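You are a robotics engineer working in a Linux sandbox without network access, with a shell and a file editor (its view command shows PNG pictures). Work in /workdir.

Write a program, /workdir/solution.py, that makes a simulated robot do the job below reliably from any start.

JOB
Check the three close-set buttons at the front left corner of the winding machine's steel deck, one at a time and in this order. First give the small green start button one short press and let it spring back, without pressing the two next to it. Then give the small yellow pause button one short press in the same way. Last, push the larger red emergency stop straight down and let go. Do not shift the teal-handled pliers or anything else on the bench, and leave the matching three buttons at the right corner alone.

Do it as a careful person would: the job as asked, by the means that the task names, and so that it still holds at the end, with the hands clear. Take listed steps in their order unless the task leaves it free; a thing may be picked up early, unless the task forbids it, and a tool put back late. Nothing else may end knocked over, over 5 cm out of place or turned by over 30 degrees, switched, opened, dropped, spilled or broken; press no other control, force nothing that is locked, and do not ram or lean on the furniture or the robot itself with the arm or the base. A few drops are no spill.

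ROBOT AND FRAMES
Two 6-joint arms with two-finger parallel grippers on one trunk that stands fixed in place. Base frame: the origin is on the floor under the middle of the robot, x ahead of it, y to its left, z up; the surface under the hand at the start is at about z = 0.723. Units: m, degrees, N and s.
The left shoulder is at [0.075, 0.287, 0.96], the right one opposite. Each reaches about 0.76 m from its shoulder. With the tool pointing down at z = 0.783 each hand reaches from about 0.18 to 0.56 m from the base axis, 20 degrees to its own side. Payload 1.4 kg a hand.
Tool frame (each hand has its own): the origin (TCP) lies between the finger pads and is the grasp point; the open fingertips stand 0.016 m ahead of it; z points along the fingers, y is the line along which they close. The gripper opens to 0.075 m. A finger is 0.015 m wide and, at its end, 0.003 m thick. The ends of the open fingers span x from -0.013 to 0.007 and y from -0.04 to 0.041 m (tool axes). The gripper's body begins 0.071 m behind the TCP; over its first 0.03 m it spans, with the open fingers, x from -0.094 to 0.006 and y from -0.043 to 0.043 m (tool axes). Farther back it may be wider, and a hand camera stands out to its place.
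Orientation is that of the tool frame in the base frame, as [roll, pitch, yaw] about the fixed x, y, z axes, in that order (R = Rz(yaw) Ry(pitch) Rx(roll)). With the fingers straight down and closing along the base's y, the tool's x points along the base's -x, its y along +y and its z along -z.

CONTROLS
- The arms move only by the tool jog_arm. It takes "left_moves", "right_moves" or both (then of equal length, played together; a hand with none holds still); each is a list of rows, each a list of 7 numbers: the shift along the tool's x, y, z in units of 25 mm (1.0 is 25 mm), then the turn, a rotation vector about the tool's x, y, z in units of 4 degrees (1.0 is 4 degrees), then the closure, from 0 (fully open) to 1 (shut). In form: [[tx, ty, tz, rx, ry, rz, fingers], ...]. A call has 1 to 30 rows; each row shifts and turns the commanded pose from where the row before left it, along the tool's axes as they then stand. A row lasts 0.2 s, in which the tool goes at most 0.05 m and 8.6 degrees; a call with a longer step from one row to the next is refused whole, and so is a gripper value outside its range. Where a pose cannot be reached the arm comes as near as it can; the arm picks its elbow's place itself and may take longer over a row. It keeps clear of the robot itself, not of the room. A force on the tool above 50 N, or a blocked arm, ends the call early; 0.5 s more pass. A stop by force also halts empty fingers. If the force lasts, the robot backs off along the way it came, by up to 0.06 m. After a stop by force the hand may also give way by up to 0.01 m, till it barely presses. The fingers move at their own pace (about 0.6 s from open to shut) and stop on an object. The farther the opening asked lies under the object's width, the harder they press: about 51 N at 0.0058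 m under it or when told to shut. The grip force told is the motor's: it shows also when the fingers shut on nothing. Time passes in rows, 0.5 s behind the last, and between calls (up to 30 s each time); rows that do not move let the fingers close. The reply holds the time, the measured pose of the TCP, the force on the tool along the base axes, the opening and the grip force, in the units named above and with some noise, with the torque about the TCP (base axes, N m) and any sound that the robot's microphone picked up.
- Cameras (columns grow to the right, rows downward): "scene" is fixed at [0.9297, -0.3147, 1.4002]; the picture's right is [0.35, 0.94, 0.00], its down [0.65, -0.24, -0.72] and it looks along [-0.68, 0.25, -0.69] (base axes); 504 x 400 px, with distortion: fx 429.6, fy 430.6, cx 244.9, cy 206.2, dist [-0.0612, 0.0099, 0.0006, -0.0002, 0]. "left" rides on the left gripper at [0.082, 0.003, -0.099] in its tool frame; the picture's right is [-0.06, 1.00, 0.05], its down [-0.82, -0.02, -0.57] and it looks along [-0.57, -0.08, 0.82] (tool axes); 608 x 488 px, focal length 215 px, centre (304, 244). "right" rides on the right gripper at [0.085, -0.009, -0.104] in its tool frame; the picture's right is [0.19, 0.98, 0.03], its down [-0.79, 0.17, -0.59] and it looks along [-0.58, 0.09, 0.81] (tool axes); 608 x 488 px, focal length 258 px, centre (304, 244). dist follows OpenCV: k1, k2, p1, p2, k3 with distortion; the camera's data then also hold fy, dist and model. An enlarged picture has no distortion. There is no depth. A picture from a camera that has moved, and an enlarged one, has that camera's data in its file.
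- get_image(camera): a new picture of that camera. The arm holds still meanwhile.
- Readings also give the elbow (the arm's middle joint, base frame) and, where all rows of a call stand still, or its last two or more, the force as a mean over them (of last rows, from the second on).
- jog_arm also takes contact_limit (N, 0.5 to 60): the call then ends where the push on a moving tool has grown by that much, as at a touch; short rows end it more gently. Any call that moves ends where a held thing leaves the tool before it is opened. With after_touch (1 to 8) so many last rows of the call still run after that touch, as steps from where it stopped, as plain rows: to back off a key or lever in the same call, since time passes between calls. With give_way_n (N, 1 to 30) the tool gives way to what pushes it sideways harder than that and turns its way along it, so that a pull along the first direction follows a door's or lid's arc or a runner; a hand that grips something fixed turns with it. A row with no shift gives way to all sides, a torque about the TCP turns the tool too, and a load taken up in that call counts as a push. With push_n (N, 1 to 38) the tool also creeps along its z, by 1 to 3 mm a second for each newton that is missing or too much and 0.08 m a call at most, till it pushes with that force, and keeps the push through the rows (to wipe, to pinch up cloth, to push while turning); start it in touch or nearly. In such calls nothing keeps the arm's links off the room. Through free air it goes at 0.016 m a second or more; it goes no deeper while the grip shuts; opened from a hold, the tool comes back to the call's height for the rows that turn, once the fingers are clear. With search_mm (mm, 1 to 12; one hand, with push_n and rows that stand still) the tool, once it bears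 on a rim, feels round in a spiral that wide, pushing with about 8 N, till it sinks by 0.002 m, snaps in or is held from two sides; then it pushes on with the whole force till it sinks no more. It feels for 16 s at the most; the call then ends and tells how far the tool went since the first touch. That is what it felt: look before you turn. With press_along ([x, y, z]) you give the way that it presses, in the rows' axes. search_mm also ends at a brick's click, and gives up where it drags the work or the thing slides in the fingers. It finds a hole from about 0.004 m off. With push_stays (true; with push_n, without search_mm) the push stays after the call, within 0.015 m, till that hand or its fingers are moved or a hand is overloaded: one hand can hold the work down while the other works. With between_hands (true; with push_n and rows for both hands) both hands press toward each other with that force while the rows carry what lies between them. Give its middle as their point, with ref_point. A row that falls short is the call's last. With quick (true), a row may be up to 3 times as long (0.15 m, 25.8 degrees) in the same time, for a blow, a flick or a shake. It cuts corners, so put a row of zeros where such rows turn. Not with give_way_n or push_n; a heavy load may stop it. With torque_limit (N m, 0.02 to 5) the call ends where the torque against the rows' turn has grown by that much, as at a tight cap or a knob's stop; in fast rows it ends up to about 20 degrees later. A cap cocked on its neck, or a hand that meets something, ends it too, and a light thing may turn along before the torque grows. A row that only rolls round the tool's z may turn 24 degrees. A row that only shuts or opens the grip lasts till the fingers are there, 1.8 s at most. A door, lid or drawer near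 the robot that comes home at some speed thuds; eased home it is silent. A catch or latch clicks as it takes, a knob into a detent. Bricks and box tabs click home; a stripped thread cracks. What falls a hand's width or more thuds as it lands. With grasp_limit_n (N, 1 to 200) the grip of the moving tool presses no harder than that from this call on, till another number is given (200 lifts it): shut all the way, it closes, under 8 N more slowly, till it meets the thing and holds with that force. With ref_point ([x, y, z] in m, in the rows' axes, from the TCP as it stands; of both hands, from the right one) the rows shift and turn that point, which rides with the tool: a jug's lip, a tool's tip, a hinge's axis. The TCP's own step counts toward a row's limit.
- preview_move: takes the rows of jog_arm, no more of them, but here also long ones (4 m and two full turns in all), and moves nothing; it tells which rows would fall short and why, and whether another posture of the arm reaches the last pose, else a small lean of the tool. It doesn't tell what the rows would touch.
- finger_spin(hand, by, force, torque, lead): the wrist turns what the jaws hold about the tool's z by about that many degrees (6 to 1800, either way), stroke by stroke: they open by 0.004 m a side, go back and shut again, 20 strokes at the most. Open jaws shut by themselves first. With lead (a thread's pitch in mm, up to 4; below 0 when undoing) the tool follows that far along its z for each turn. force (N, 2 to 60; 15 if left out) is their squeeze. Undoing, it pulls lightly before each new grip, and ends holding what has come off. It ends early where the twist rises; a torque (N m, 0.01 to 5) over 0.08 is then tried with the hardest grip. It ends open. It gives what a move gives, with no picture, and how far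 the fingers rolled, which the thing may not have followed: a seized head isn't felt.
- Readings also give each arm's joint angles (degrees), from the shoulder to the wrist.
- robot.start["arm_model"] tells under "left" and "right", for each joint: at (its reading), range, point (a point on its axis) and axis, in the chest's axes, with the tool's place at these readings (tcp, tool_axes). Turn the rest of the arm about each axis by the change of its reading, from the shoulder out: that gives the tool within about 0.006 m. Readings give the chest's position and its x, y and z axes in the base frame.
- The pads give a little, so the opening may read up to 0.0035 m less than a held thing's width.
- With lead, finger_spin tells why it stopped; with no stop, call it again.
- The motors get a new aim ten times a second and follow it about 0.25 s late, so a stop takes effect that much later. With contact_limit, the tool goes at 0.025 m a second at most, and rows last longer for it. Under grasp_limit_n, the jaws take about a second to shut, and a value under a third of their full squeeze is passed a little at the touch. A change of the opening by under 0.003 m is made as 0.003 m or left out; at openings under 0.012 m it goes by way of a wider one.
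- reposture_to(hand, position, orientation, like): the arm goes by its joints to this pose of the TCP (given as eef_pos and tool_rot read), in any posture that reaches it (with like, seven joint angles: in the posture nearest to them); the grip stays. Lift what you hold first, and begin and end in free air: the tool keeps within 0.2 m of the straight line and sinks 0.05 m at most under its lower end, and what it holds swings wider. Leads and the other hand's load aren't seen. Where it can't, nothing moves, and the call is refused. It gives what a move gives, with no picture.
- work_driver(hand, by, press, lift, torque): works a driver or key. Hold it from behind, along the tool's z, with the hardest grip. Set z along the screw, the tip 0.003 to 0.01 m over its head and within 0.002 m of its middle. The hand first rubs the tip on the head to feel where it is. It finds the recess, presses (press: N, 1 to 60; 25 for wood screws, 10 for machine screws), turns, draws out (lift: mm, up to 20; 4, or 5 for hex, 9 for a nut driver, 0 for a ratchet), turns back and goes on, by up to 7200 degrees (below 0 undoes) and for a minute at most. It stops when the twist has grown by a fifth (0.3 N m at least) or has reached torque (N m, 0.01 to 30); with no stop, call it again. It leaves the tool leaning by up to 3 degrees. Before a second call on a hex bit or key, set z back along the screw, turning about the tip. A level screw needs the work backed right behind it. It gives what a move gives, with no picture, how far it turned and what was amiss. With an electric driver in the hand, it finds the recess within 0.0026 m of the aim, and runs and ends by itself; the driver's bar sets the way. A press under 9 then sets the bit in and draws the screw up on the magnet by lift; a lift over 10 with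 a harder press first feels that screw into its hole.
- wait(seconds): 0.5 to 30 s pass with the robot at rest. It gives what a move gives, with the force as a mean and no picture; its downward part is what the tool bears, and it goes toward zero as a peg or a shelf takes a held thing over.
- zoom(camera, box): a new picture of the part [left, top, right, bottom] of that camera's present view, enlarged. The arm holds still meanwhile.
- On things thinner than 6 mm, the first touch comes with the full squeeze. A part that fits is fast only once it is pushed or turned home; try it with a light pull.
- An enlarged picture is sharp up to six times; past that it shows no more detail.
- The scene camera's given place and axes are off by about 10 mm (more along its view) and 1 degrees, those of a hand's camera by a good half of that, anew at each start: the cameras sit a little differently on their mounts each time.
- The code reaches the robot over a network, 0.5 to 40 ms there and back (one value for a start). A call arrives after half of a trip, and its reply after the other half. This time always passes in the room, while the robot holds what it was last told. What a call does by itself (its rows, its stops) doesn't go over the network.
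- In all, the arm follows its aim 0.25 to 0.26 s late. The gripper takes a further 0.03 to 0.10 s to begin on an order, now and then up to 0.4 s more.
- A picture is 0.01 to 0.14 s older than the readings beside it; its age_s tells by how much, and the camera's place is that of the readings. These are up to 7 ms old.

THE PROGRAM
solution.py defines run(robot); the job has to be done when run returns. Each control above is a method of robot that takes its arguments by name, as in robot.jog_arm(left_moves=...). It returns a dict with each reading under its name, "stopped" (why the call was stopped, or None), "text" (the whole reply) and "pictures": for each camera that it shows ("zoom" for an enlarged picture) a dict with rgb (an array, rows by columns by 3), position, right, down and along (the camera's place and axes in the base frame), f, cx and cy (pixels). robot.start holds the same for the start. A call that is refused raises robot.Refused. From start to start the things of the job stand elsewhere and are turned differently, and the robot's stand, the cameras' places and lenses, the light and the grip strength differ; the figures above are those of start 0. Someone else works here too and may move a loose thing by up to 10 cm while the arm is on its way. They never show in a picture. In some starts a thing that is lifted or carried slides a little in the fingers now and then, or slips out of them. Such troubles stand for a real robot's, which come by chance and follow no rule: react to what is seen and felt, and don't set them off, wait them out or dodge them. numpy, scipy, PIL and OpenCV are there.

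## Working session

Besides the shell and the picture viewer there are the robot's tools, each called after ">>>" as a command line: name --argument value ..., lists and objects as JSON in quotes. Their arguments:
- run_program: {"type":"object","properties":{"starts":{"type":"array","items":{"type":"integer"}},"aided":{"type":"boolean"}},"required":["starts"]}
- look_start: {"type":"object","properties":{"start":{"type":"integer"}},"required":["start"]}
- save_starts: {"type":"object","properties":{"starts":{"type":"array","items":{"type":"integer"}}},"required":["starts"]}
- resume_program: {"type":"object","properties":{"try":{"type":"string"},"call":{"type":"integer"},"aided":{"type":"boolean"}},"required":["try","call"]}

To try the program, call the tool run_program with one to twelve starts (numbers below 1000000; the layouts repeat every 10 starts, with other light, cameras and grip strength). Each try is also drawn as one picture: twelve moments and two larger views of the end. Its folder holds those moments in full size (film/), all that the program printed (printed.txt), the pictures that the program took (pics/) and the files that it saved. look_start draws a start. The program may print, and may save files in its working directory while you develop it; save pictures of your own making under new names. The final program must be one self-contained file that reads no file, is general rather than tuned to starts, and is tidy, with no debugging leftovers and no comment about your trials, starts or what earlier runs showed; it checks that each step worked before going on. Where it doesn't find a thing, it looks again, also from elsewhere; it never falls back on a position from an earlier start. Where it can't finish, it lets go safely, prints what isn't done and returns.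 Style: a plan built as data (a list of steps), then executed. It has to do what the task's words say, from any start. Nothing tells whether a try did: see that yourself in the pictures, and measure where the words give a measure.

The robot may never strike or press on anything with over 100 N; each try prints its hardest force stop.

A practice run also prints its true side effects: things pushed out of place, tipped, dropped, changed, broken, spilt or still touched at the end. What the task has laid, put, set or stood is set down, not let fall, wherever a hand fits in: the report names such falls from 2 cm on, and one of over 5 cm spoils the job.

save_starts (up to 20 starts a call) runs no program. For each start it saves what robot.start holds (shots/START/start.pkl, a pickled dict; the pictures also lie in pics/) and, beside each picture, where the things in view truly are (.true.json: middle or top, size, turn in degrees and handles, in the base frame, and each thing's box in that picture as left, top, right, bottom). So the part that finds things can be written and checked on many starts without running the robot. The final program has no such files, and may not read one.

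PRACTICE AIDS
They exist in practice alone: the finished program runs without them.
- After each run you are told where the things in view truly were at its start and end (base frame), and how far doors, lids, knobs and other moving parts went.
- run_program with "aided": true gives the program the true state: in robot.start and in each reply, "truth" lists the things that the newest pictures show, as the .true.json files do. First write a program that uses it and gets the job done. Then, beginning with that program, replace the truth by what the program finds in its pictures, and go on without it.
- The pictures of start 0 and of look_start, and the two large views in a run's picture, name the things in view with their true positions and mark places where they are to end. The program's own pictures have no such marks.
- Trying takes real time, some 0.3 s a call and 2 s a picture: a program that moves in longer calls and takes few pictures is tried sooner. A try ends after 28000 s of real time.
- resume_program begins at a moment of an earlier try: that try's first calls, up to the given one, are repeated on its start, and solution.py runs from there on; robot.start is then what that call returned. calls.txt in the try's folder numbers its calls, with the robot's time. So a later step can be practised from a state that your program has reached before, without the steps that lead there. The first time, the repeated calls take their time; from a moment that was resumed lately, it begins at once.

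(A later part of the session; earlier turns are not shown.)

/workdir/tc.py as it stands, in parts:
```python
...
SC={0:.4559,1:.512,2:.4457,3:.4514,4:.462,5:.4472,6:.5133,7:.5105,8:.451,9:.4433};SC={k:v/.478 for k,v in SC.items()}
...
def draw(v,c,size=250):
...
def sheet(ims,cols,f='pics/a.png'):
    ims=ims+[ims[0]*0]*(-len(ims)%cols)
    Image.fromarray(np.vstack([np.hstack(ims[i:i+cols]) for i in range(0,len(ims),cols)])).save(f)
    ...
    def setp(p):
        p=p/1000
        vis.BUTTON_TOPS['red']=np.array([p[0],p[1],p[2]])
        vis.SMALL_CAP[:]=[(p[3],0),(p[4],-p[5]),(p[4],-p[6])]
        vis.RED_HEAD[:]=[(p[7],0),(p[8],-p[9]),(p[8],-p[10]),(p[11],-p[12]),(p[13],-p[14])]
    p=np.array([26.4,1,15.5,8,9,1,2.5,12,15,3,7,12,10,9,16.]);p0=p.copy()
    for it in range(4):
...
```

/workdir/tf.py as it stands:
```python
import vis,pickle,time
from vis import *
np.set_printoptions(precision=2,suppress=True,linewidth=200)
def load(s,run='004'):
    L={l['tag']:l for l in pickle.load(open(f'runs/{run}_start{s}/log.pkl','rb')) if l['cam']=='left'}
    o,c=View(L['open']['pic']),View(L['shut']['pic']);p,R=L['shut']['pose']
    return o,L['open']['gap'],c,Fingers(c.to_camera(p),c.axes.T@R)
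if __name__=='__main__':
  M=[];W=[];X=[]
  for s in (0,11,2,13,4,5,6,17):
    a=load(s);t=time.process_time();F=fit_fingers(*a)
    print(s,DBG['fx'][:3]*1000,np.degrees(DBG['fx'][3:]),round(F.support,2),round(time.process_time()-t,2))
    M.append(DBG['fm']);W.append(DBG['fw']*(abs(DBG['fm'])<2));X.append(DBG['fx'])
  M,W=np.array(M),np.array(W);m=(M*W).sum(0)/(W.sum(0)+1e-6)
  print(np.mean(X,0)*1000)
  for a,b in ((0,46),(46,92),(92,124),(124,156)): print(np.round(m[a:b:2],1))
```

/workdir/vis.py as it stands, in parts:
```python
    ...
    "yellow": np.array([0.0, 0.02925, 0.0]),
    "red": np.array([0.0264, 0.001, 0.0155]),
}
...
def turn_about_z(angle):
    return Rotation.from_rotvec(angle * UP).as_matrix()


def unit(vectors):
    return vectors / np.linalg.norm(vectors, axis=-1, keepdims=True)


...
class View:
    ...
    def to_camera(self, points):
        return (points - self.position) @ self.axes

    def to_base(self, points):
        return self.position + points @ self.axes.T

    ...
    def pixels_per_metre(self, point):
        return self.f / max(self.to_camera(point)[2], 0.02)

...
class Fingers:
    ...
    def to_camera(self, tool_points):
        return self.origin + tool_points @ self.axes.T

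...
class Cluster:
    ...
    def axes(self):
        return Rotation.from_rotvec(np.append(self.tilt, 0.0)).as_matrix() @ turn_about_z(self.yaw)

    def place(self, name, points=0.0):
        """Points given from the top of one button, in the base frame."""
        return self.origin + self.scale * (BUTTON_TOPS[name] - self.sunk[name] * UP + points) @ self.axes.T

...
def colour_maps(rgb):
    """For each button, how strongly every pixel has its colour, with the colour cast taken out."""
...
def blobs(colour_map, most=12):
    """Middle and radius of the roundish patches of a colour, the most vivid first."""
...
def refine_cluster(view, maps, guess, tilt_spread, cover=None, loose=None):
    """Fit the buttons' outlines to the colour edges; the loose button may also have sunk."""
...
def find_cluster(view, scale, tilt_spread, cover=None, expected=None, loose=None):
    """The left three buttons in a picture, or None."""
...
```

```bash
cd /workdir && python3 - <<'E'
from tc import *
I=pickle.load(open('items.pkl','rb'))
ims=[]
for s,tag,cam,v,cover,F,l in I:
    if tag=='start' and s in (2,4,13):
        T={t['name']:t for t in l['truth']};E=np.array(T['left emergency stop head']['centre'])
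        m=colour_maps(v.rgb);b=max(blobs(m['red']),key=lambda b:b[1])
        k=8000/(v.pixels_per_metre(E)*SC[s%10]);A=np.array([[k,0,330-k*b[0][0]],[0,k,260-k*b[0][1]]])
        ims.append(cv2.warpAffine(v.rgb,A,(660,560),flags=cv2.INTER_CUBIC))
        d=unit(E-v.position);print(s,'elev',np.degrees(np.arcsin(-d[2])),'offaxis',np.degrees(np.arccos(d@v.axes[:,2])),{n:[round(x[1]*k/8,1) for x in blobs(m[n]) if x[1]*k>40] for n in m})
sheet(ims,3)
E
```

```text
2 elev 44.248620853544395 offaxis 12.580054572195596 {'green': [np.float64(10.6)], 'yellow': [np.float64(10.9)], 'red': [np.float64(15.5), np.float64(19.1)]}
13 elev 66.42415642200898 offaxis 13.058731974784571 {'green': [np.float64(8.0), np.float64(10.7)], 'yellow': [np.float64(10.8)], 'red': [np.float64(19.0)]}
4 elev 43.30056850426016 offaxis 9.107350726160162 {'green': [np.float64(11.4)], 'yellow': [np.float64(10.9), np.float64(31.5), np.float64(27.9), np.float64(34.4)], 'red': [np.float64(19.3)]}
```

View /workdir/pics/a.png

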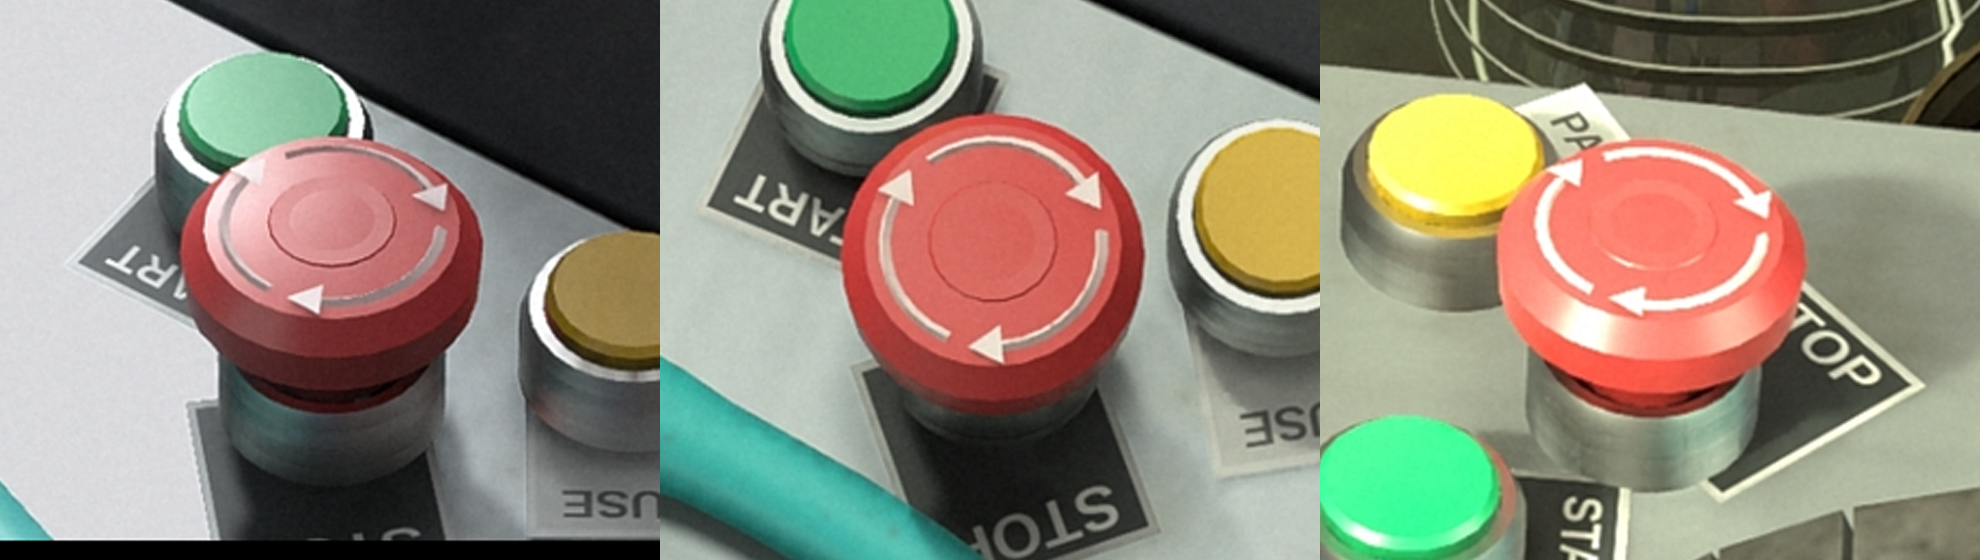

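```bash
cd /workdir && python3 - <<'E'
s=open('tc.py').read()
s=s.replace("[(p[7],0),(p[8],-p[9]),(p[8],-p[10]),(p[11],-p[12]),(p[13],-p[14])]","[(p[7],-0.0007),(p[8],-p[9]),(p[10],-p[11]),(p[12],-p[13])]")
s=s.replace("[26.4,1,15.5,8,9,1,2.5,12,15,3,7,12,10,9,16.]","[26.4,1,15.5,10,10.8,1,3,15.8,18.8,5,18,11,12.3,20.]")
open('tc.py','w').write(s)
E
time python3 tc.py
```

```text
 [26.37  0.97 16.51  9.99 11.07  1.13  2.91 15.83 18.97  4.73 18.08 11.36 12.71 20.18] 2.4431818181818183 55

 [26.34  0.93 16.63  9.84 11.09  1.24  3.06 15.69 18.99  4.77 18.14 11.45 12.85 20.22] 2.4854545454545454 55

 [26.33  0.92 16.71  9.83 11.09  1.24  3.06 15.61 18.99  4.83 18.15 11.52 12.88 20.27] 2.4850000000000008 55

 [26.33  0.92 16.74  9.82 11.09  1.26  3.07 15.56 18.99  4.86 18.15 11.56 12.86 20.33] 2.484545454545455 55
real	0m40.249s
user	0m40.258s
sys	0m0.684s
```

```bash
cd /workdir && python3 - <<'E'
import re
s=open('vis.py').read()
s=s.replace('0.0264, 0.001, 0.0155','0.0263, 0.0009, 0.0167')
s=re.sub(r'SMALL_CAP = \[.*\]  #','SMALL_CAP = [(0.0098, 0.0), (0.0111, -0.0013), (0.0111, -0.0031)]  #',s)
s=re.sub(r'RED_HEAD = \[.*\]','RED_HEAD = [(0.0156, -0.0007), (0.0190, -0.0049), (0.0182, -0.0116), (0.0129, -0.0203)]',s)
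open('vis.py','w').write(s)
E
cat > tc2.py <<'E'
from tc import *
I=pickle.load(open('items.pkl','rb'));ims=[];cur=None
for s,tag,cam,v,cover,F,l in I:
    if s!=cur: print('\n',s,end=': ');cur=s;prev=None
    t=time.process_time()
    c=find_cluster(v,SC[s%10],0.02 if cam=='scene' else 0.07,cover)
    if c and tag in('Ep','after') and cam=='left':
        c=refine_cluster(v,colour_maps(v.rgb),replace(c,tilt=prev.tilt),0.015,cover,'red')
    if c is None: print(tag,cam,'MISS',end=' | ');ims.append(draw(v,c,200));continue
    if c.quality<2: print(tag,cam,'q',round(c.quality,1),end=' | ');ims.append(draw(v,c,200))
    if tag=='Ehov': prev=c
    if cam=='left' and tag in('Ghov','Ehov','Ep','after'):
        n={'G':'green','Y':'yellow'}.get(tag[0],'red')
        tip=v.to_base(F.to_camera(np.array([0.006,0,0.016])))
        off=turn_about_z(c.yaw)@c.axes.T@(tip-c.place(n))
        print(tag,np.round(off*1000,1) if tag!='after' else '',np.round(np.degrees(c.tilt),1),round(c.sunk['red']*1000,1) or '',end=' | ')
sheet(ims,9)
E
python3 tc2.py | sed 's/  */ /g'
```

```text
 0: shut left q 1.9 | Ghov [ 5.6 2.6 11.1] [2.5 1.7] | Ehov [5.5 1.7 8.3] [2.6 1.3] | Ep left q 1.8 | Ep [5.2 1.2 2.8] [3.4 2.5] 4.8 | after [2.4 2.2] 3.9 | 
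 11: open left q 1.9 | shut left MISS | Ghov [ 2.5 11.3 3.7] [-1.2 -1.6] | Yhov left q 1.5 | Ehov [ 2.8 10.8 4.5] [-1.4 -1.3] | Ep left q 2.0 | Ep [21.5 -1.5 -1.4] [-1.6 -0.7] -0.3 | Ep scene MISS | after left MISS | 
 2: shut left MISS | Ghov [-2.8 -0.3 12.4] [3. 3.] | Ehov [-1.5 1.9 9.5] [2.5 2.7] | Ep [-1.7 1.6 3.3] [3.3 3.8] 4.7 | Ep scene MISS | after [2.5 3.5] 3.9 | end scene MISS | 
 13: shut left MISS | Ghov [ 4.7 9.1 13.1] [-2.7 1.4] | Ehov [ 4.3 11.7 8.7] [-3.3 0.3] | Ep [3.1 9.9 2.6] [-2.8 1.7] 4.7 | after [-3. 0.9] 4.4 | 
 4: open left q 1.9 | shut left MISS | Ghov [ 3.5 5.4 11.1] [-0. 1.] | Ehov [3.4 9.4 4.3] [-0.9 0. ] | Ep left q 1.9 | Ep [2.9 8.6 2.9] [-0.2 1.5] 5.0 | Ep scene MISS | after [-0.3 0.5] 4.0 | end scene MISS | 
 5: Ghov [ 1.3 7. 11.7] [-0. 1.8] | Yhov left q 1.9 | Ehov [2. 7.1 8.9] [-0.2 1.2] | Ep [1.1 6.7 2.3] [0. 2.5] 4.5 | Ep scene MISS | after [-0.4 1.8] 4.3 | 
 6: shut left MISS | Ghov [ 3. 16.4 0.5] [-1. -2.2] | Yhov left q 1.7 | Ehov [ 8. 11.8 2.3] [-2.5 -3.4] | Ep left q 1.9 | Ep [20.6 4.3 0.2] [-2.7 -3. ] 0.2 | Ep scene MISS | after left MISS | 
 17: shut left MISS | Ghov [ 0.8 12.4 6.4] [ 0.6 -1.6] | Ehov [ 2.2 12.2 2.8] [ 0. -1.8] | Ep left MISS | Ep scene q 1.4 | after left MISS | end scene MISS | 
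```

View /workdir/pics/a.png

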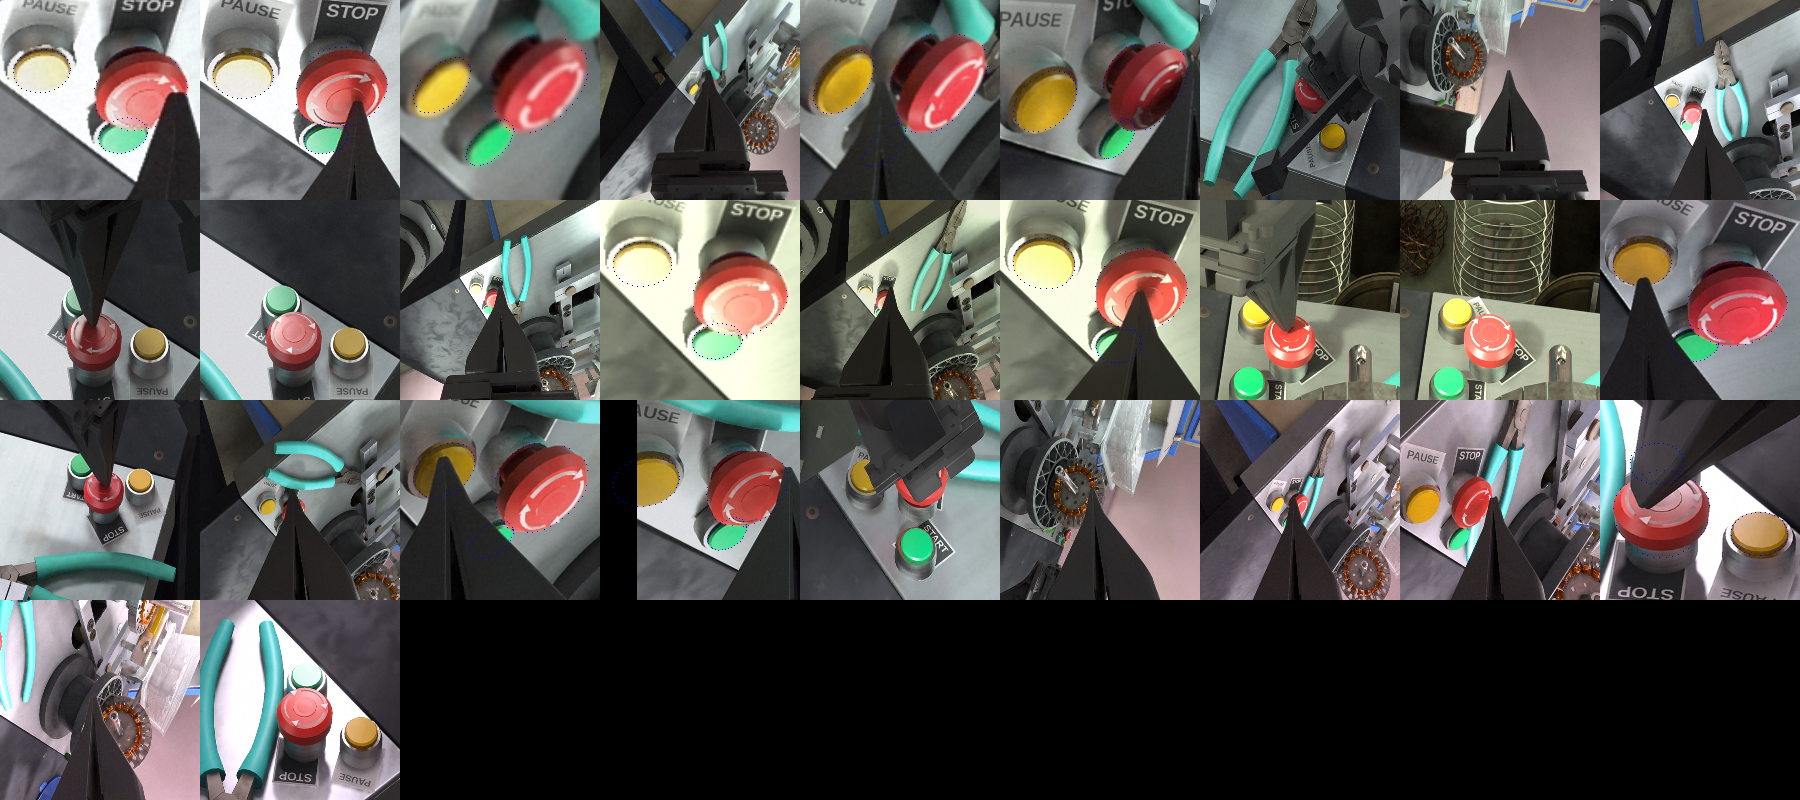

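```bash
cd /workdir && ls && cat vis.py
```

```text
dump.py
exp.py
fw.py
hand.py
items.pkl
lib.py
mont.py
pics
runs
shots
solution.py
start0
t1.py
tc.py
tc2.py
tf.py
tf2.py
vis.py
from dataclasses import dataclass, field, replace

import cv2
import numpy as np
from scipy.ndimage import gaussian_filter1d
from scipy.optimize import least_squares
from scipy.spatial.transform import Rotation

UP = np.array([0.0, 0.0, 1.0])

# The three buttons at the machine's nominal size. Their frame: the origin lies midway between the
# tops of the small caps, y runs from green to yellow, x toward the red head, z up. The buttons at
# the right corner are the mirror image of these, so they do not fit this model.
BUTTON_TOPS = {
    "green": np.array([0.0, -0.02925, 0.0]),
    "yellow": np.array([0.0, 0.02925, 0.0]),
    "red": np.array([0.0263, 0.0009, 0.0167]),
}
SMALL_CAP = [(0.0098, 0.0), (0.0111, -0.0013), (0.0111, -0.0031)]  # rings: radius, height
RED_HEAD = [(0.0156, -0.0007), (0.0190, -0.0049), (0.0182, -0.0116), (0.0129, -0.0203)]
BUTTON_RINGS = {"green": SMALL_CAP, "yellow": SMALL_CAP, "red": RED_HEAD}
BUTTON_HUES = {"green": (143.0, 19.0), "yellow": (44.0, 17.0), "red": (354.0, 18.0)}  # middle, spread
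BUTTONS_OVER_FLOOR = 0.777  # at the nominal size; it grows and shrinks with the buttons

# One finger in the tool frame, as lines of (x, distance outward from the pad, z).
FINGER_END = [(0.006, 0.0002, 0.016), (0.006, 0.0011, 0.016)]
FINGER_FLANK = [(0.0060, 0.0019, 0.0145), (0.0063, 0.0063, -0.0108), (0.0066, 0.0183, -0.0400)]
FINGER_BACK = [(-0.0138, 0.0, 0.0130), (-0.0283, 0.0, -0.0080), (-0.0419, 0.0, -0.0300)]


def turn_about_z(angle):
    return Rotation.from_rotvec(angle * UP).as_matrix()


def unit(vectors):
    return vectors / np.linalg.norm(vectors, axis=-1, keepdims=True)


def sample(image, pixels):
    """Values of an image at a table of sub-pixel places."""
    pixels = pixels.astype(np.float32)
    return cv2.remap(image, pixels[..., 0], pixels[..., 1], cv2.INTER_LINEAR, borderMode=cv2.BORDER_REPLICATE)


def peaks(profiles, steps):
    """Place and height of the highest peak of each row."""
    rows = np.arange(len(profiles))
    at = np.argmax(profiles[:, 1:-1], axis=1) + 1
    before, top, after = (profiles[rows, at + k] for k in (-1, 0, 1))
    shift = np.clip(0.5 * (after - before) / np.maximum(2 * top - before - after, 1e-9), -1, 1)
    return steps[at] + shift * (steps[1] - steps[0]), top


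class View:
    """A picture with the pinhole camera that took it."""

    def __init__(self, picture):
        self.rgb = np.ascontiguousarray(picture["rgb"])
        self.size = np.array(self.rgb.shape[1::-1])
        self.position = np.array(picture["position"], float)
        axes = np.array([picture["right"], picture["down"], picture["along"]], float).T
        self.axes = Rotation.from_matrix(axes).as_matrix()
        self.f = float(picture["f"])
        self.centre = np.array([picture["cx"], picture["cy"]], float)

    def to_camera(self, points):
        return (points - self.position) @ self.axes

    def to_base(self, points):
        return self.position + points @ self.axes.T

    def pixels_of(self, camera_points):
        return self.centre + self.f * camera_points[..., :2] / np.maximum(camera_points[..., 2:], 1e-3)

    def project(self, points):
        return self.pixels_of(self.to_camera(points))

    def pixels_per_metre(self, point):
        return self.f / max(self.to_camera(point)[2], 0.02)

    def ray(self, pixel):
        return self.axes @ np.append((pixel - self.centre) / self.f, 1.0)

    def shows(self, pixels, margin=3):
        return np.all((pixels > margin) & (pixels < self.size - 1 - margin), axis=-1)


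# ---------------------------------------------------------------- the fingers in the hand camera

@dataclass
class Fingers:
    """Where the tool frame truly lies in the frame of the hand camera."""
    origin: np.ndarray
    axes: np.ndarray
    support: float = 0.0

    def to_camera(self, tool_points):
        return self.origin + tool_points @ self.axes.T

    def outline(self, view):
        """The shut fingers in a picture, as a polygon with some margin."""
        side = np.array([(0.006, 0.0030, 0.0175), (0.006, 0.0072, -0.010), (0.006, 0.0270, -0.059)])
        return view.pixels_of(self.to_camera(np.vstack([side, side[::-1] * [1, -1, 1]])))


def finger_edges(gap):
    """Points on the outline of both fingers at this opening, and the outline's direction there."""
    lines = [(FINGER_END, 4), (FINGER_FLANK, 14)] + ([(FINGER_BACK, 8)] if gap > 0.05 else [])
    points, directions = [], []
    for side in (-1, 1):
        for corners, count in lines:
            corners = (np.array(corners) + [0, gap / 2, 0]) * [1, side, 1]
            for a, b in zip(corners, corners[1:]):
                points += [a + (b - a) * t for t in np.linspace(0.06, 0.94, count)]
                directions += [unit(b - a)] * count
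    return np.array(points), np.array(directions)


def fit_fingers(open_view, gap, shut_view, told):
    """Correct the told place of the tool by what changes between two pictures as the fingers shut."""
    view = shut_view
    logs = [np.log(v.rgb.astype(np.float32).mean(axis=2) + 12) for v in (open_view, shut_view)]
    change = cv2.GaussianBlur(logs[0] - logs[1], (0, 0), 1.2)
    slope = np.dstack([cv2.Sobel(change, cv2.CV_32F, dx, 1 - dx, scale=1 / 8) for dx in (1, 0)])
    points, directions = (np.vstack(both) for both in zip(finger_edges(gap), finger_edges(0.0)))

    def outline(fingers):
        pixels = view.pixels_of(fingers.to_camera(points))
        along = unit(view.pixels_of(fingers.to_camera(points + 1e-4 * directions)) - pixels)
        return pixels, along[:, ::-1] * [1, -1]

    def moved(x):
        return Fingers(told.origin + x[:3], Rotation.from_rotvec(x[3:]).as_matrix() @ told.axes)

    normals = outline(told)[1]
    across = np.arange(-0.016, 0.0161, 0.0007)
    best_score, x = -1.0, np.zeros(6)
    for depth in np.arange(-0.03, 0.0301, 0.002):
        shifts = np.stack(np.meshgrid(across, across, [depth]), axis=-1).reshape(-1, 3)
        slopes = sample(slope, view.pixels_of(told.to_camera(points) + shifts[:, None]))
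        scores = np.minimum(np.abs(np.einsum("kij,ij->ki", slopes, normals)), 0.07).mean(axis=1)
        if scores.max() > best_score:
            best_score, x[:3] = scores.max(), shifts[np.argmax(scores)]

    spread = np.array([0.01, 0.01, 0.01, 0.008, 0.008, 0.008])
    for reach in (4.0, 3.0, 2.5):
        pixels, normals = outline(moved(x))
        steps = np.linspace(-reach, reach, 17)
        slopes = sample(slope, pixels[:, None] + steps[:, None] * normals[:, None])
        offset, strength = peaks(np.abs(np.einsum("ikj,ij->ik", slopes, normals)), steps)
        edges = pixels + offset[:, None] * normals
        weight = np.clip((strength - 0.02) / 0.06, 0, 1)

        def misses(x):
            return np.sum((view.pixels_of(moved(x).to_camera(points)) - edges) * normals, axis=1)

        x = least_squares(lambda x: np.append(weight * misses(x) / 0.6, x / spread), x,
                          loss="soft_l1", x_scale=spread).x
    DBG.update(fp=points, fe=edges, fn=normals, fw=weight, fm=misses(x), fx=x)
    return replace(moved(x), support=float(np.mean((np.abs(misses(x)) < 0.9) & (strength > 0.025))))


# ---------------------------------------------------------------- the buttons in a picture

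@dataclass
class Cluster:
    """The three buttons as one picture shows them; the tilt takes up the camera's error."""
    origin: np.ndarray
    yaw: float
    scale: float
    tilt: np.ndarray = field(default_factory=lambda: np.zeros(2))
    sunk: dict = field(default_factory=lambda: dict.fromkeys(BUTTON_TOPS, 0.0))
    support: dict = field(default_factory=dict)

    @property
    def axes(self):
        return Rotation.from_rotvec(np.append(self.tilt, 0.0)).as_matrix() @ turn_about_z(self.yaw)

    def place(self, name, points=0.0):
        """Points given from the top of one button, in the base frame."""
        return self.origin + self.scale * (BUTTON_TOPS[name] - self.sunk[name] * UP + points) @ self.axes.T

    @property
    def quality(self):
        return sum(self.support.values())

    @property
    def trusted(self):
        return self.support["red"] >= 0.5 and self.quality >= 1.4


def ring_points(name):
    angle = np.linspace(0, 2 * np.pi, 96, endpoint=False)
    return np.vstack([np.column_stack([r * np.cos(angle), r * np.sin(angle), np.full_like(angle, z)])
                      for r, z in BUTTON_RINGS[name]])


def colour_maps(rgb):
    """For each button, how strongly every pixel has its colour, with the colour cast taken out."""
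    image = cv2.GaussianBlur(rgb.astype(np.float32), (0, 0), 0.8)
    top, low = image.max(axis=2), image.min(axis=2)
    grey = (top - low < 0.25 * top) & (top > 60) & (top < 245)
    if grey.sum() > 200:
        cast = np.median(image[grey] / image[grey].mean(axis=1, keepdims=True), axis=0)
        image = image / cast
    r, g, b = np.moveaxis(image / (image.max(axis=2, keepdims=True) + 25), 2, 0)
    x, y = r - (g + b) / 2, (g - b) * np.sqrt(0.75)
    hue, vivid = np.degrees(np.arctan2(y, x)), np.hypot(x, y)
    maps = {}
    for name, (middle, spread) in BUTTON_HUES.items():
        off = np.abs((hue - middle + 180) % 360 - 180)
        maps[name] = (vivid * np.clip((spread + 8 - off) / 8, 0, 1)).astype(np.float32)
    return maps


def blobs(colour_map, most=12):
    """Middle and radius of the roundish patches of a colour, the most vivid first."""
    found = []
    for level in (0.42, 0.27, 0.14):
        mask = cv2.morphologyEx((colour_map > level).astype(np.uint8), cv2.MORPH_CLOSE, np.ones((3, 3), np.uint8))
        for contour in cv2.findContours(mask, cv2.RETR_EXTERNAL, cv2.CHAIN_APPROX_SIMPLE)[0]:
            middle, radius = cv2.minEnclosingCircle(contour)
            middle, area = np.array(middle), cv2.contourArea(contour)
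            known = any(np.linalg.norm(middle - m) + abs(radius - r) < 0.2 * r + 1 for m, r in found)
            if area > max(6, 0.25 * np.pi * radius ** 2) and not known:
                found.append((middle, radius))
    return found[:most * 3]


def guess_clusters(view, maps, scale):
    """Rough poses, one for each red patch with a green or yellow one at the right distance from it."""
    small = [(name, *blob) for name in ("green", "yellow") for blob in blobs(maps[name])]
    guesses = []
    for red_pixel, red_radius in blobs(maps["red"]):
        for name, pixel, radius in small:
            red_ray, ray = view.ray(red_pixel), view.ray(pixel)
            if max(red_ray[2], ray[2]) > -0.15 or not 0.25 < radius / red_radius < 1.1:
                continue
            if not 0.6 < np.linalg.norm(pixel - red_pixel) / red_radius < 4.0:
                continue
            red_middle = BUTTON_TOPS["red"] - 0.005 * UP
            link = scale * (BUTTON_TOPS[name] - 0.001 * UP - red_middle)
            red_ray, ray = red_ray / -red_ray[2], ray / -ray[2]
            a, b = (ray - red_ray)[:2], -link[2] * ray[:2]
            roots = np.roots([a @ a, 2 * a @ b, b @ b - link[:2] @ link[:2]])
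            drop = roots.real.max()
            seen = drop * a + b
            yaw = np.arctan2(link[0] * seen[1] - link[1] * seen[0], link[:2] @ seen)
            red_place = view.position + drop * red_ray
            size = red_radius / view.pixels_per_metre(red_place) / (scale * RED_HEAD[1][0])
            if drop > 0.03 and abs(yaw) < np.radians(50) and 0.65 < size < 1.7:
                guesses.append(Cluster(red_place - scale * turn_about_z(yaw) @ red_middle, yaw, scale))

    def colour_under(cluster):
        return sum(np.sqrt(sample(maps[name], view.project(cluster.place(name, 0.6 * ring_points(name)))[None]).mean())
                   for name in BUTTON_TOPS)

    return sorted(guesses, key=colour_under, reverse=True)


def inside(polygon, pixels, margin=0.0):
    polygon = polygon.astype(np.float32)
    return np.array([cv2.pointPolygonTest(polygon, (float(u), float(v)), True) > -margin for u, v in pixels])


def find_rims(view, maps, cluster, reach, cover):
    """For each button: model points of its outline, their normals, and the colour edges near them."""
    angle = np.linspace(0, 2 * np.pi, 40, endpoint=False)
    normals = np.column_stack([np.cos(angle), np.sin(angle)])
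    red_hull = cv2.convexHull(view.project(cluster.place("red", ring_points("red"))).astype(np.float32))
    rims = {}
    for name in BUTTON_TOPS:
        points = ring_points(name)
        pixels = view.project(cluster.place(name, points))
        outermost = np.argmax(pixels @ normals.T, axis=0)
        points, pixels = points[outermost], pixels[outermost]
        millimetre = 0.001 * view.pixels_per_metre(cluster.place(name))
        steps = np.linspace(-1, 1, 41) * max(1000 * reach * millimetre, 4.0)
        profile = sample(maps[name], pixels[:, None] + steps[:, None] * normals[:, None])
        profile = np.maximum.accumulate(profile[:, ::-1], axis=1)[:, ::-1]
        offset, _ = peaks(-gaussian_filter1d(profile, 1.0 / (steps[1] - steps[0]), axis=1, order=1), steps)
        weight = np.clip((profile[:, 0] - profile[:, -1] - 0.05) / 0.15, 0, 1) * view.shows(pixels)
        if name != "red":
            weight *= ~inside(red_hull, pixels, 0.7 * millimetre)
        if cover is not None:
            weight *= ~inside(cover, pixels)
        rims[name] = (points, normals, pixels + offset[:, None] * normals, weight, max(millimetre, 1.5))
    return rims


def refine_cluster(view, maps, guess, tilt_spread, cover=None, loose=None):
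    """Fit the buttons' outlines to the colour edges; the loose button may also have sunk."""
    def posed(x):
        sunk = {**guess.sunk, loose: x[6]} if loose else guess.sunk
        return replace(guess, origin=guess.origin + x[:3], yaw=guess.yaw + x[3], tilt=guess.tilt + x[4:6], sunk=sunk)

    def misses(x):
        cluster = posed(x)
        return {name: np.sum((view.project(cluster.place(name, points)) - edges) * normals, axis=1) / millimetre
                for name, (points, normals, edges, _, millimetre) in rims.items()}

    def cost(x):
        errors = np.concatenate([miss * rims[name][3] for name, miss in misses(x).items()]) / tolerance
        return np.append(np.sign(errors) * np.sqrt(np.log1p(errors ** 2)), x / spread)

    spread = np.array([0.05, 0.05, 0.05, 0.2, tilt_spread, tilt_spread, 0.01])
    x = np.zeros(7)
    x[6] = guess.sunk[loose] if loose else 0.0
    for reach in (0.006, 0.004, 0.002, 0.0015):
        tolerance = 270 * reach
        rims = find_rims(view, maps, posed(x), reach, cover)
        x = least_squares(cost, x, x_scale=spread, max_nfev=12).x
    support = {name: float(np.mean((np.abs(miss) < 0.6) & (rims[name][3] > 0.3))) for name, miss in misses(x).items()}
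    DBG.update(rims=rims)
    return replace(posed(x), support=support)


def find_cluster(view, scale, tilt_spread, cover=None, expected=None, loose=None):
    """The left three buttons in a picture, or None."""
    maps = colour_maps(view.rgb)
    fits = []
    if expected is not None:
        fits.append(refine_cluster(view, maps, expected, tilt_spread, cover, loose))
    if not fits or fits[0].quality < 2.1:
        for guess in guess_clusters(view, maps, scale)[:4]:
            if expected is not None:
                guess = replace(guess, tilt=expected.tilt, sunk=expected.sunk)
            fits.append(refine_cluster(view, maps, guess, tilt_spread, cover, loose))
            if fits[-1].quality >= 2.1:
                break
    return max((fit for fit in fits if fit.trusted), key=lambda fit: fit.quality, default=None)
DBG = {}
```

```bash
cd /workdir && cat lib.py hand.py exp.py
```

```text
import numpy as np, cv2, pickle
from scipy.spatial.transform import Rotation as Rot
from scipy.optimize import least_squares
np.set_printoptions(precision=4,suppress=True,linewidth=200)
class Kin:
    def __init__(s,start,hand):
        m=start['arm_model'][hand]
        A=np.array(start['chest axes']).T; o=np.array(start['chest position'])
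        s.idx=[i for i,a in enumerate(m['axis']) if np.linalg.norm(a)>0.5]
        s.at=np.array(m['at'])[s.idx]; s.rng=np.array(m['range'])[s.idx]
        s.pt=np.array(m['point'])[s.idx]@A.T+o; s.ax=np.array(m['axis'])[s.idx]@A.T
        s.ax/=np.linalg.norm(s.ax,axis=1)[:,None]
        s.tcp=A@m['tcp']+o; s.R=Rot.from_matrix(A@np.array(m['tool_axes']).T).as_matrix()
    def fk(s,q,full=False):
        R=np.eye(3);t=np.zeros(3);P=[];AX=[]
        Rs=Rot.from_rotvec(s.ax*np.radians(q-s.at)[:,None]).as_matrix()
        for p,a,Ri in zip(s.pt,s.ax,Rs):
            P.append(R@p+t);AX.append(R@a)
            t=t+R@(p-Ri@p);R=R@Ri
        if full: return R@s.tcp+t,R@s.R,np.array(P),np.array(AX)
        return R@s.tcp+t,R@s.R
    def jac(s,q):
        p,R,P,AX=s.fk(q,True)
        return np.vstack([np.cross(AX,p-P).T,AX.T])
    def ik(s,p,R,q0=None):
        def f(q):
            a,B=s.fk(q)
            return np.r_[(a-p)*1000,np.degrees(Rot.from_matrix(B@R.T).as_rotvec())*3]
        r=least_squares(f,s.at if q0 is None else q0,bounds=s.rng.T)
        return r.x,np.linalg.norm(r.fun)
def ori(k,tip,lean,roll=90,side=0):
    d=tip-k.pt[0]; az=np.degrees(np.arctan2(d[1],d[0]))
    return (Rot.from_euler('ZYXZ'[:3],[az,-lean,-side],degrees=True)*Rot.from_euler('z',-roll,degrees=True)).as_matrix()@np.diag([-1.,1,-1])
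def project(p,X):
    d=np.asarray(X)-p['position']
    x,y,z=d@p['right'],d@p['down'],d@p['along']
    return np.stack([p['cx']+p['f']*x/z,p['cy']+p.get('fy',p['f'])*y/z],-1)
TIP=np.array([0,0,0.016])
LOG=[];REP=[]
class Hand:
    def __init__(s,robot,side):
        s.r=robot;s.side=side;s.k=Kin(robot.start,side);s.last=robot.start
        s.cp,s.cR=s.pose();s.grip=0
    def pose(s):
        return np.array(s.last[s.side+'_eef_pos']),Rot.from_euler('xyz',s.last[s.side+'_tool_rot'],degrees=True).as_matrix()
    def tip(s):
        p,R=s.pose();return p+R@TIP
    def q(s): return np.array(s.last[s.side+'_joint angles'])[s.k.idx]
    def rows(s,p,R,step=0.03,turn=7,n=None):
        rv=Rot.from_matrix(s.cR.T@R).as_rotvec()
        n=n or max(1,int(np.ceil(max(np.linalg.norm(p-s.cp)/step,np.degrees(np.linalg.norm(rv))/turn))))
        d=(p-s.cp)/n;out=[]
        for i in range(n):
            out.append([*(s.cR.T@d/0.025),*(np.degrees(rv)/n/4),s.grip])
            s.cR=s.cR@Rot.from_rotvec(rv/n).as_matrix();s.cp=s.cp+d
        return [[float(v) for v in r] for r in out]
    def send(s,rows,tag='',**kw):
        for i in range(0,len(rows),30):
            s.last=s.r.jog_arm(**{s.side+'_moves':rows[i:i+30]},**kw)
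        s.show(tag)
    def show(s,tag):
        p,R=s.pose()
        extra=[l for l in s.last['text'].split('\n') if not l.startswith(('time','left_','right_','chest','left joints','right joints'))]
        qc,_=s.k.ik(s.cp,s.cR,np.clip(s.q(),s.k.rng[:,0]+.1,s.k.rng[:,1]-.1))
        REP.append(dict(tag=tag,side=s.side,q=s.q(),qc=qc,J=s.k.jac(s.q()),r={k:v for k,v in s.last.items() if k!='pictures'}))
        print(f"{tag:8s} t={s.last['time']} tip",np.round(s.tip()*1000,1),'err',np.round((s.tip()-s.cp-s.cR@TIP)*1000,1),'dq',np.round(s.q()-qc,1),'F',s.last[s.side+'_wrist_force'],s.last.get(s.side+'_mean force',''),s.last['stopped'] or '',extra or '',[t['now'] for t in s.last.get('truth',[]) if t['name'].startswith('left') and 'now' in t])
    def go(s,tip,R,tag='',**kw):
        s.send(s.rows(tip-R@TIP,R,**kw),tag)
    def shift(s,d,**kw):
        return s.rows(s.cp+np.array(d),s.cR,**kw)
    def still(s,n): return [[0,0,0,0,0,0,s.grip]]*n
    def pic(s,tag,cam=None,box=None):
        cam=cam or s.side
        r=s.r.zoom(camera=cam,box=[int(b) for b in box]) if box is not None else s.r.get_image(camera=cam)
        p=list(r['pictures'].values())[0]
        LOG.append(dict(tag=tag,cam=cam,pic=p,pose=s.pose(),q=s.q(),truth=r.get('truth'),gap=s.last[s.side+'_finger_gap']))
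        return p
def choose(k,pts,roll,side,qmin=48):
    for lean in range(0,70,1):
        R=ori(k,np.mean(pts,0),lean,roll,side)
        res=[k.ik(p-R@TIP,R) for p in pts]
        if all(e<0.5 and q[2]>qmin for q,e in res): break
    print('lean',lean)
    return R
KJ=np.array([80,80,80,20,10,10.])
def ramp(L,forces):
    qc,_=L.k.ik(L.cp,L.cR,L.q());J=L.k.jac(L.q());rows=[]
    for F in forces:
        p,R=L.k.fk(qc+np.degrees(J[2]*-F/KJ))
        rows+=L.rows(p,R,step=0.049,turn=8.5)
    return rows
def run(robot):
    s=robot.start
    T={t['name']:t for t in s['truth']}
    G=np.array(T['left start button']['centre'])+[0,0,0.007]
    Y=np.array(T['left pause button']['centre'])+[0,0,0.007]
    E=np.array(T['left emergency stop head']['centre'])+[0,0,0.006]
    L=Hand(robot,'left');Rr=Hand(robot,'right')
    c=project(s['pictures']['scene'],E);sbox=[c[0]-42,c[1]-33,c[0]+42,c[1]+33]
    L.pic('start','scene',sbox)
    if Rr.cp[1]>-0.28: Rr.send(Rr.shift([0,-0.3-Rr.cp[1],0.0]),'park')
    R=choose(L.k,[G,Y,E],75,8)
    up=np.array([0,0,1.])
    L.go(np.r_[L.tip()[:2],max(L.tip()[2],G[2]+0.16)],L.cR,'rise')
    L.go(G+[-0.08,0.12,0.16],R,'stage')
    box=[152,122,456,366]
    print('G',G,'Y',Y,'E',E)
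    view=R@np.array([0.082,0,-0.115]);view/=view[2]
    L.go(E+[0.02,0,0]+0.08*view,R,'look');L.pic('open',box=box)
    L.grip=1;L.send(L.still(3),'shut');L.pic('shut',box=box)
    for name,B in (('G',G),('Y',Y),('E',E)):
        B=B-R[:,0]*[1,1,0]*0.002
        L.go(B+0.04*up,R,name+'40');L.pic(name+'40',box=box)
        for h in (0.02,0.008):
            L.send(L.shift(B+h*up-L.tip(),step=0.005),name+str(h))
        L.pic(name+'hov',box=box)
        rows=L.shift([0,0,-0.012],n=3)
        if name!='E':
            rows+=ramp(L,[8,16,22,22,12,3,0])+L.shift([0,0,0.05],n=2)
            L.send(rows,name+'press')
        else:
            L.send(rows,'Etouch')
            for i in range(10):
                L.send(ramp(L,[3.5])+L.still(3),f'Ep{i}')
                if L.last['stopped']: break
            L.pic('Ep',box=box);L.pic('Ep','scene',sbox)
            L.go(B+0.04*up,R,name+'40')
    L.pic('after',box=box)
    L.go(G+[-0.08,0.12,0.16],R,'stage')
    L.pic('end','scene',sbox)
    pickle.dump(LOG,open('log.pkl','wb'));pickle.dump(REP,open('rep.pkl','wb'))
    print(' '*3000)
```

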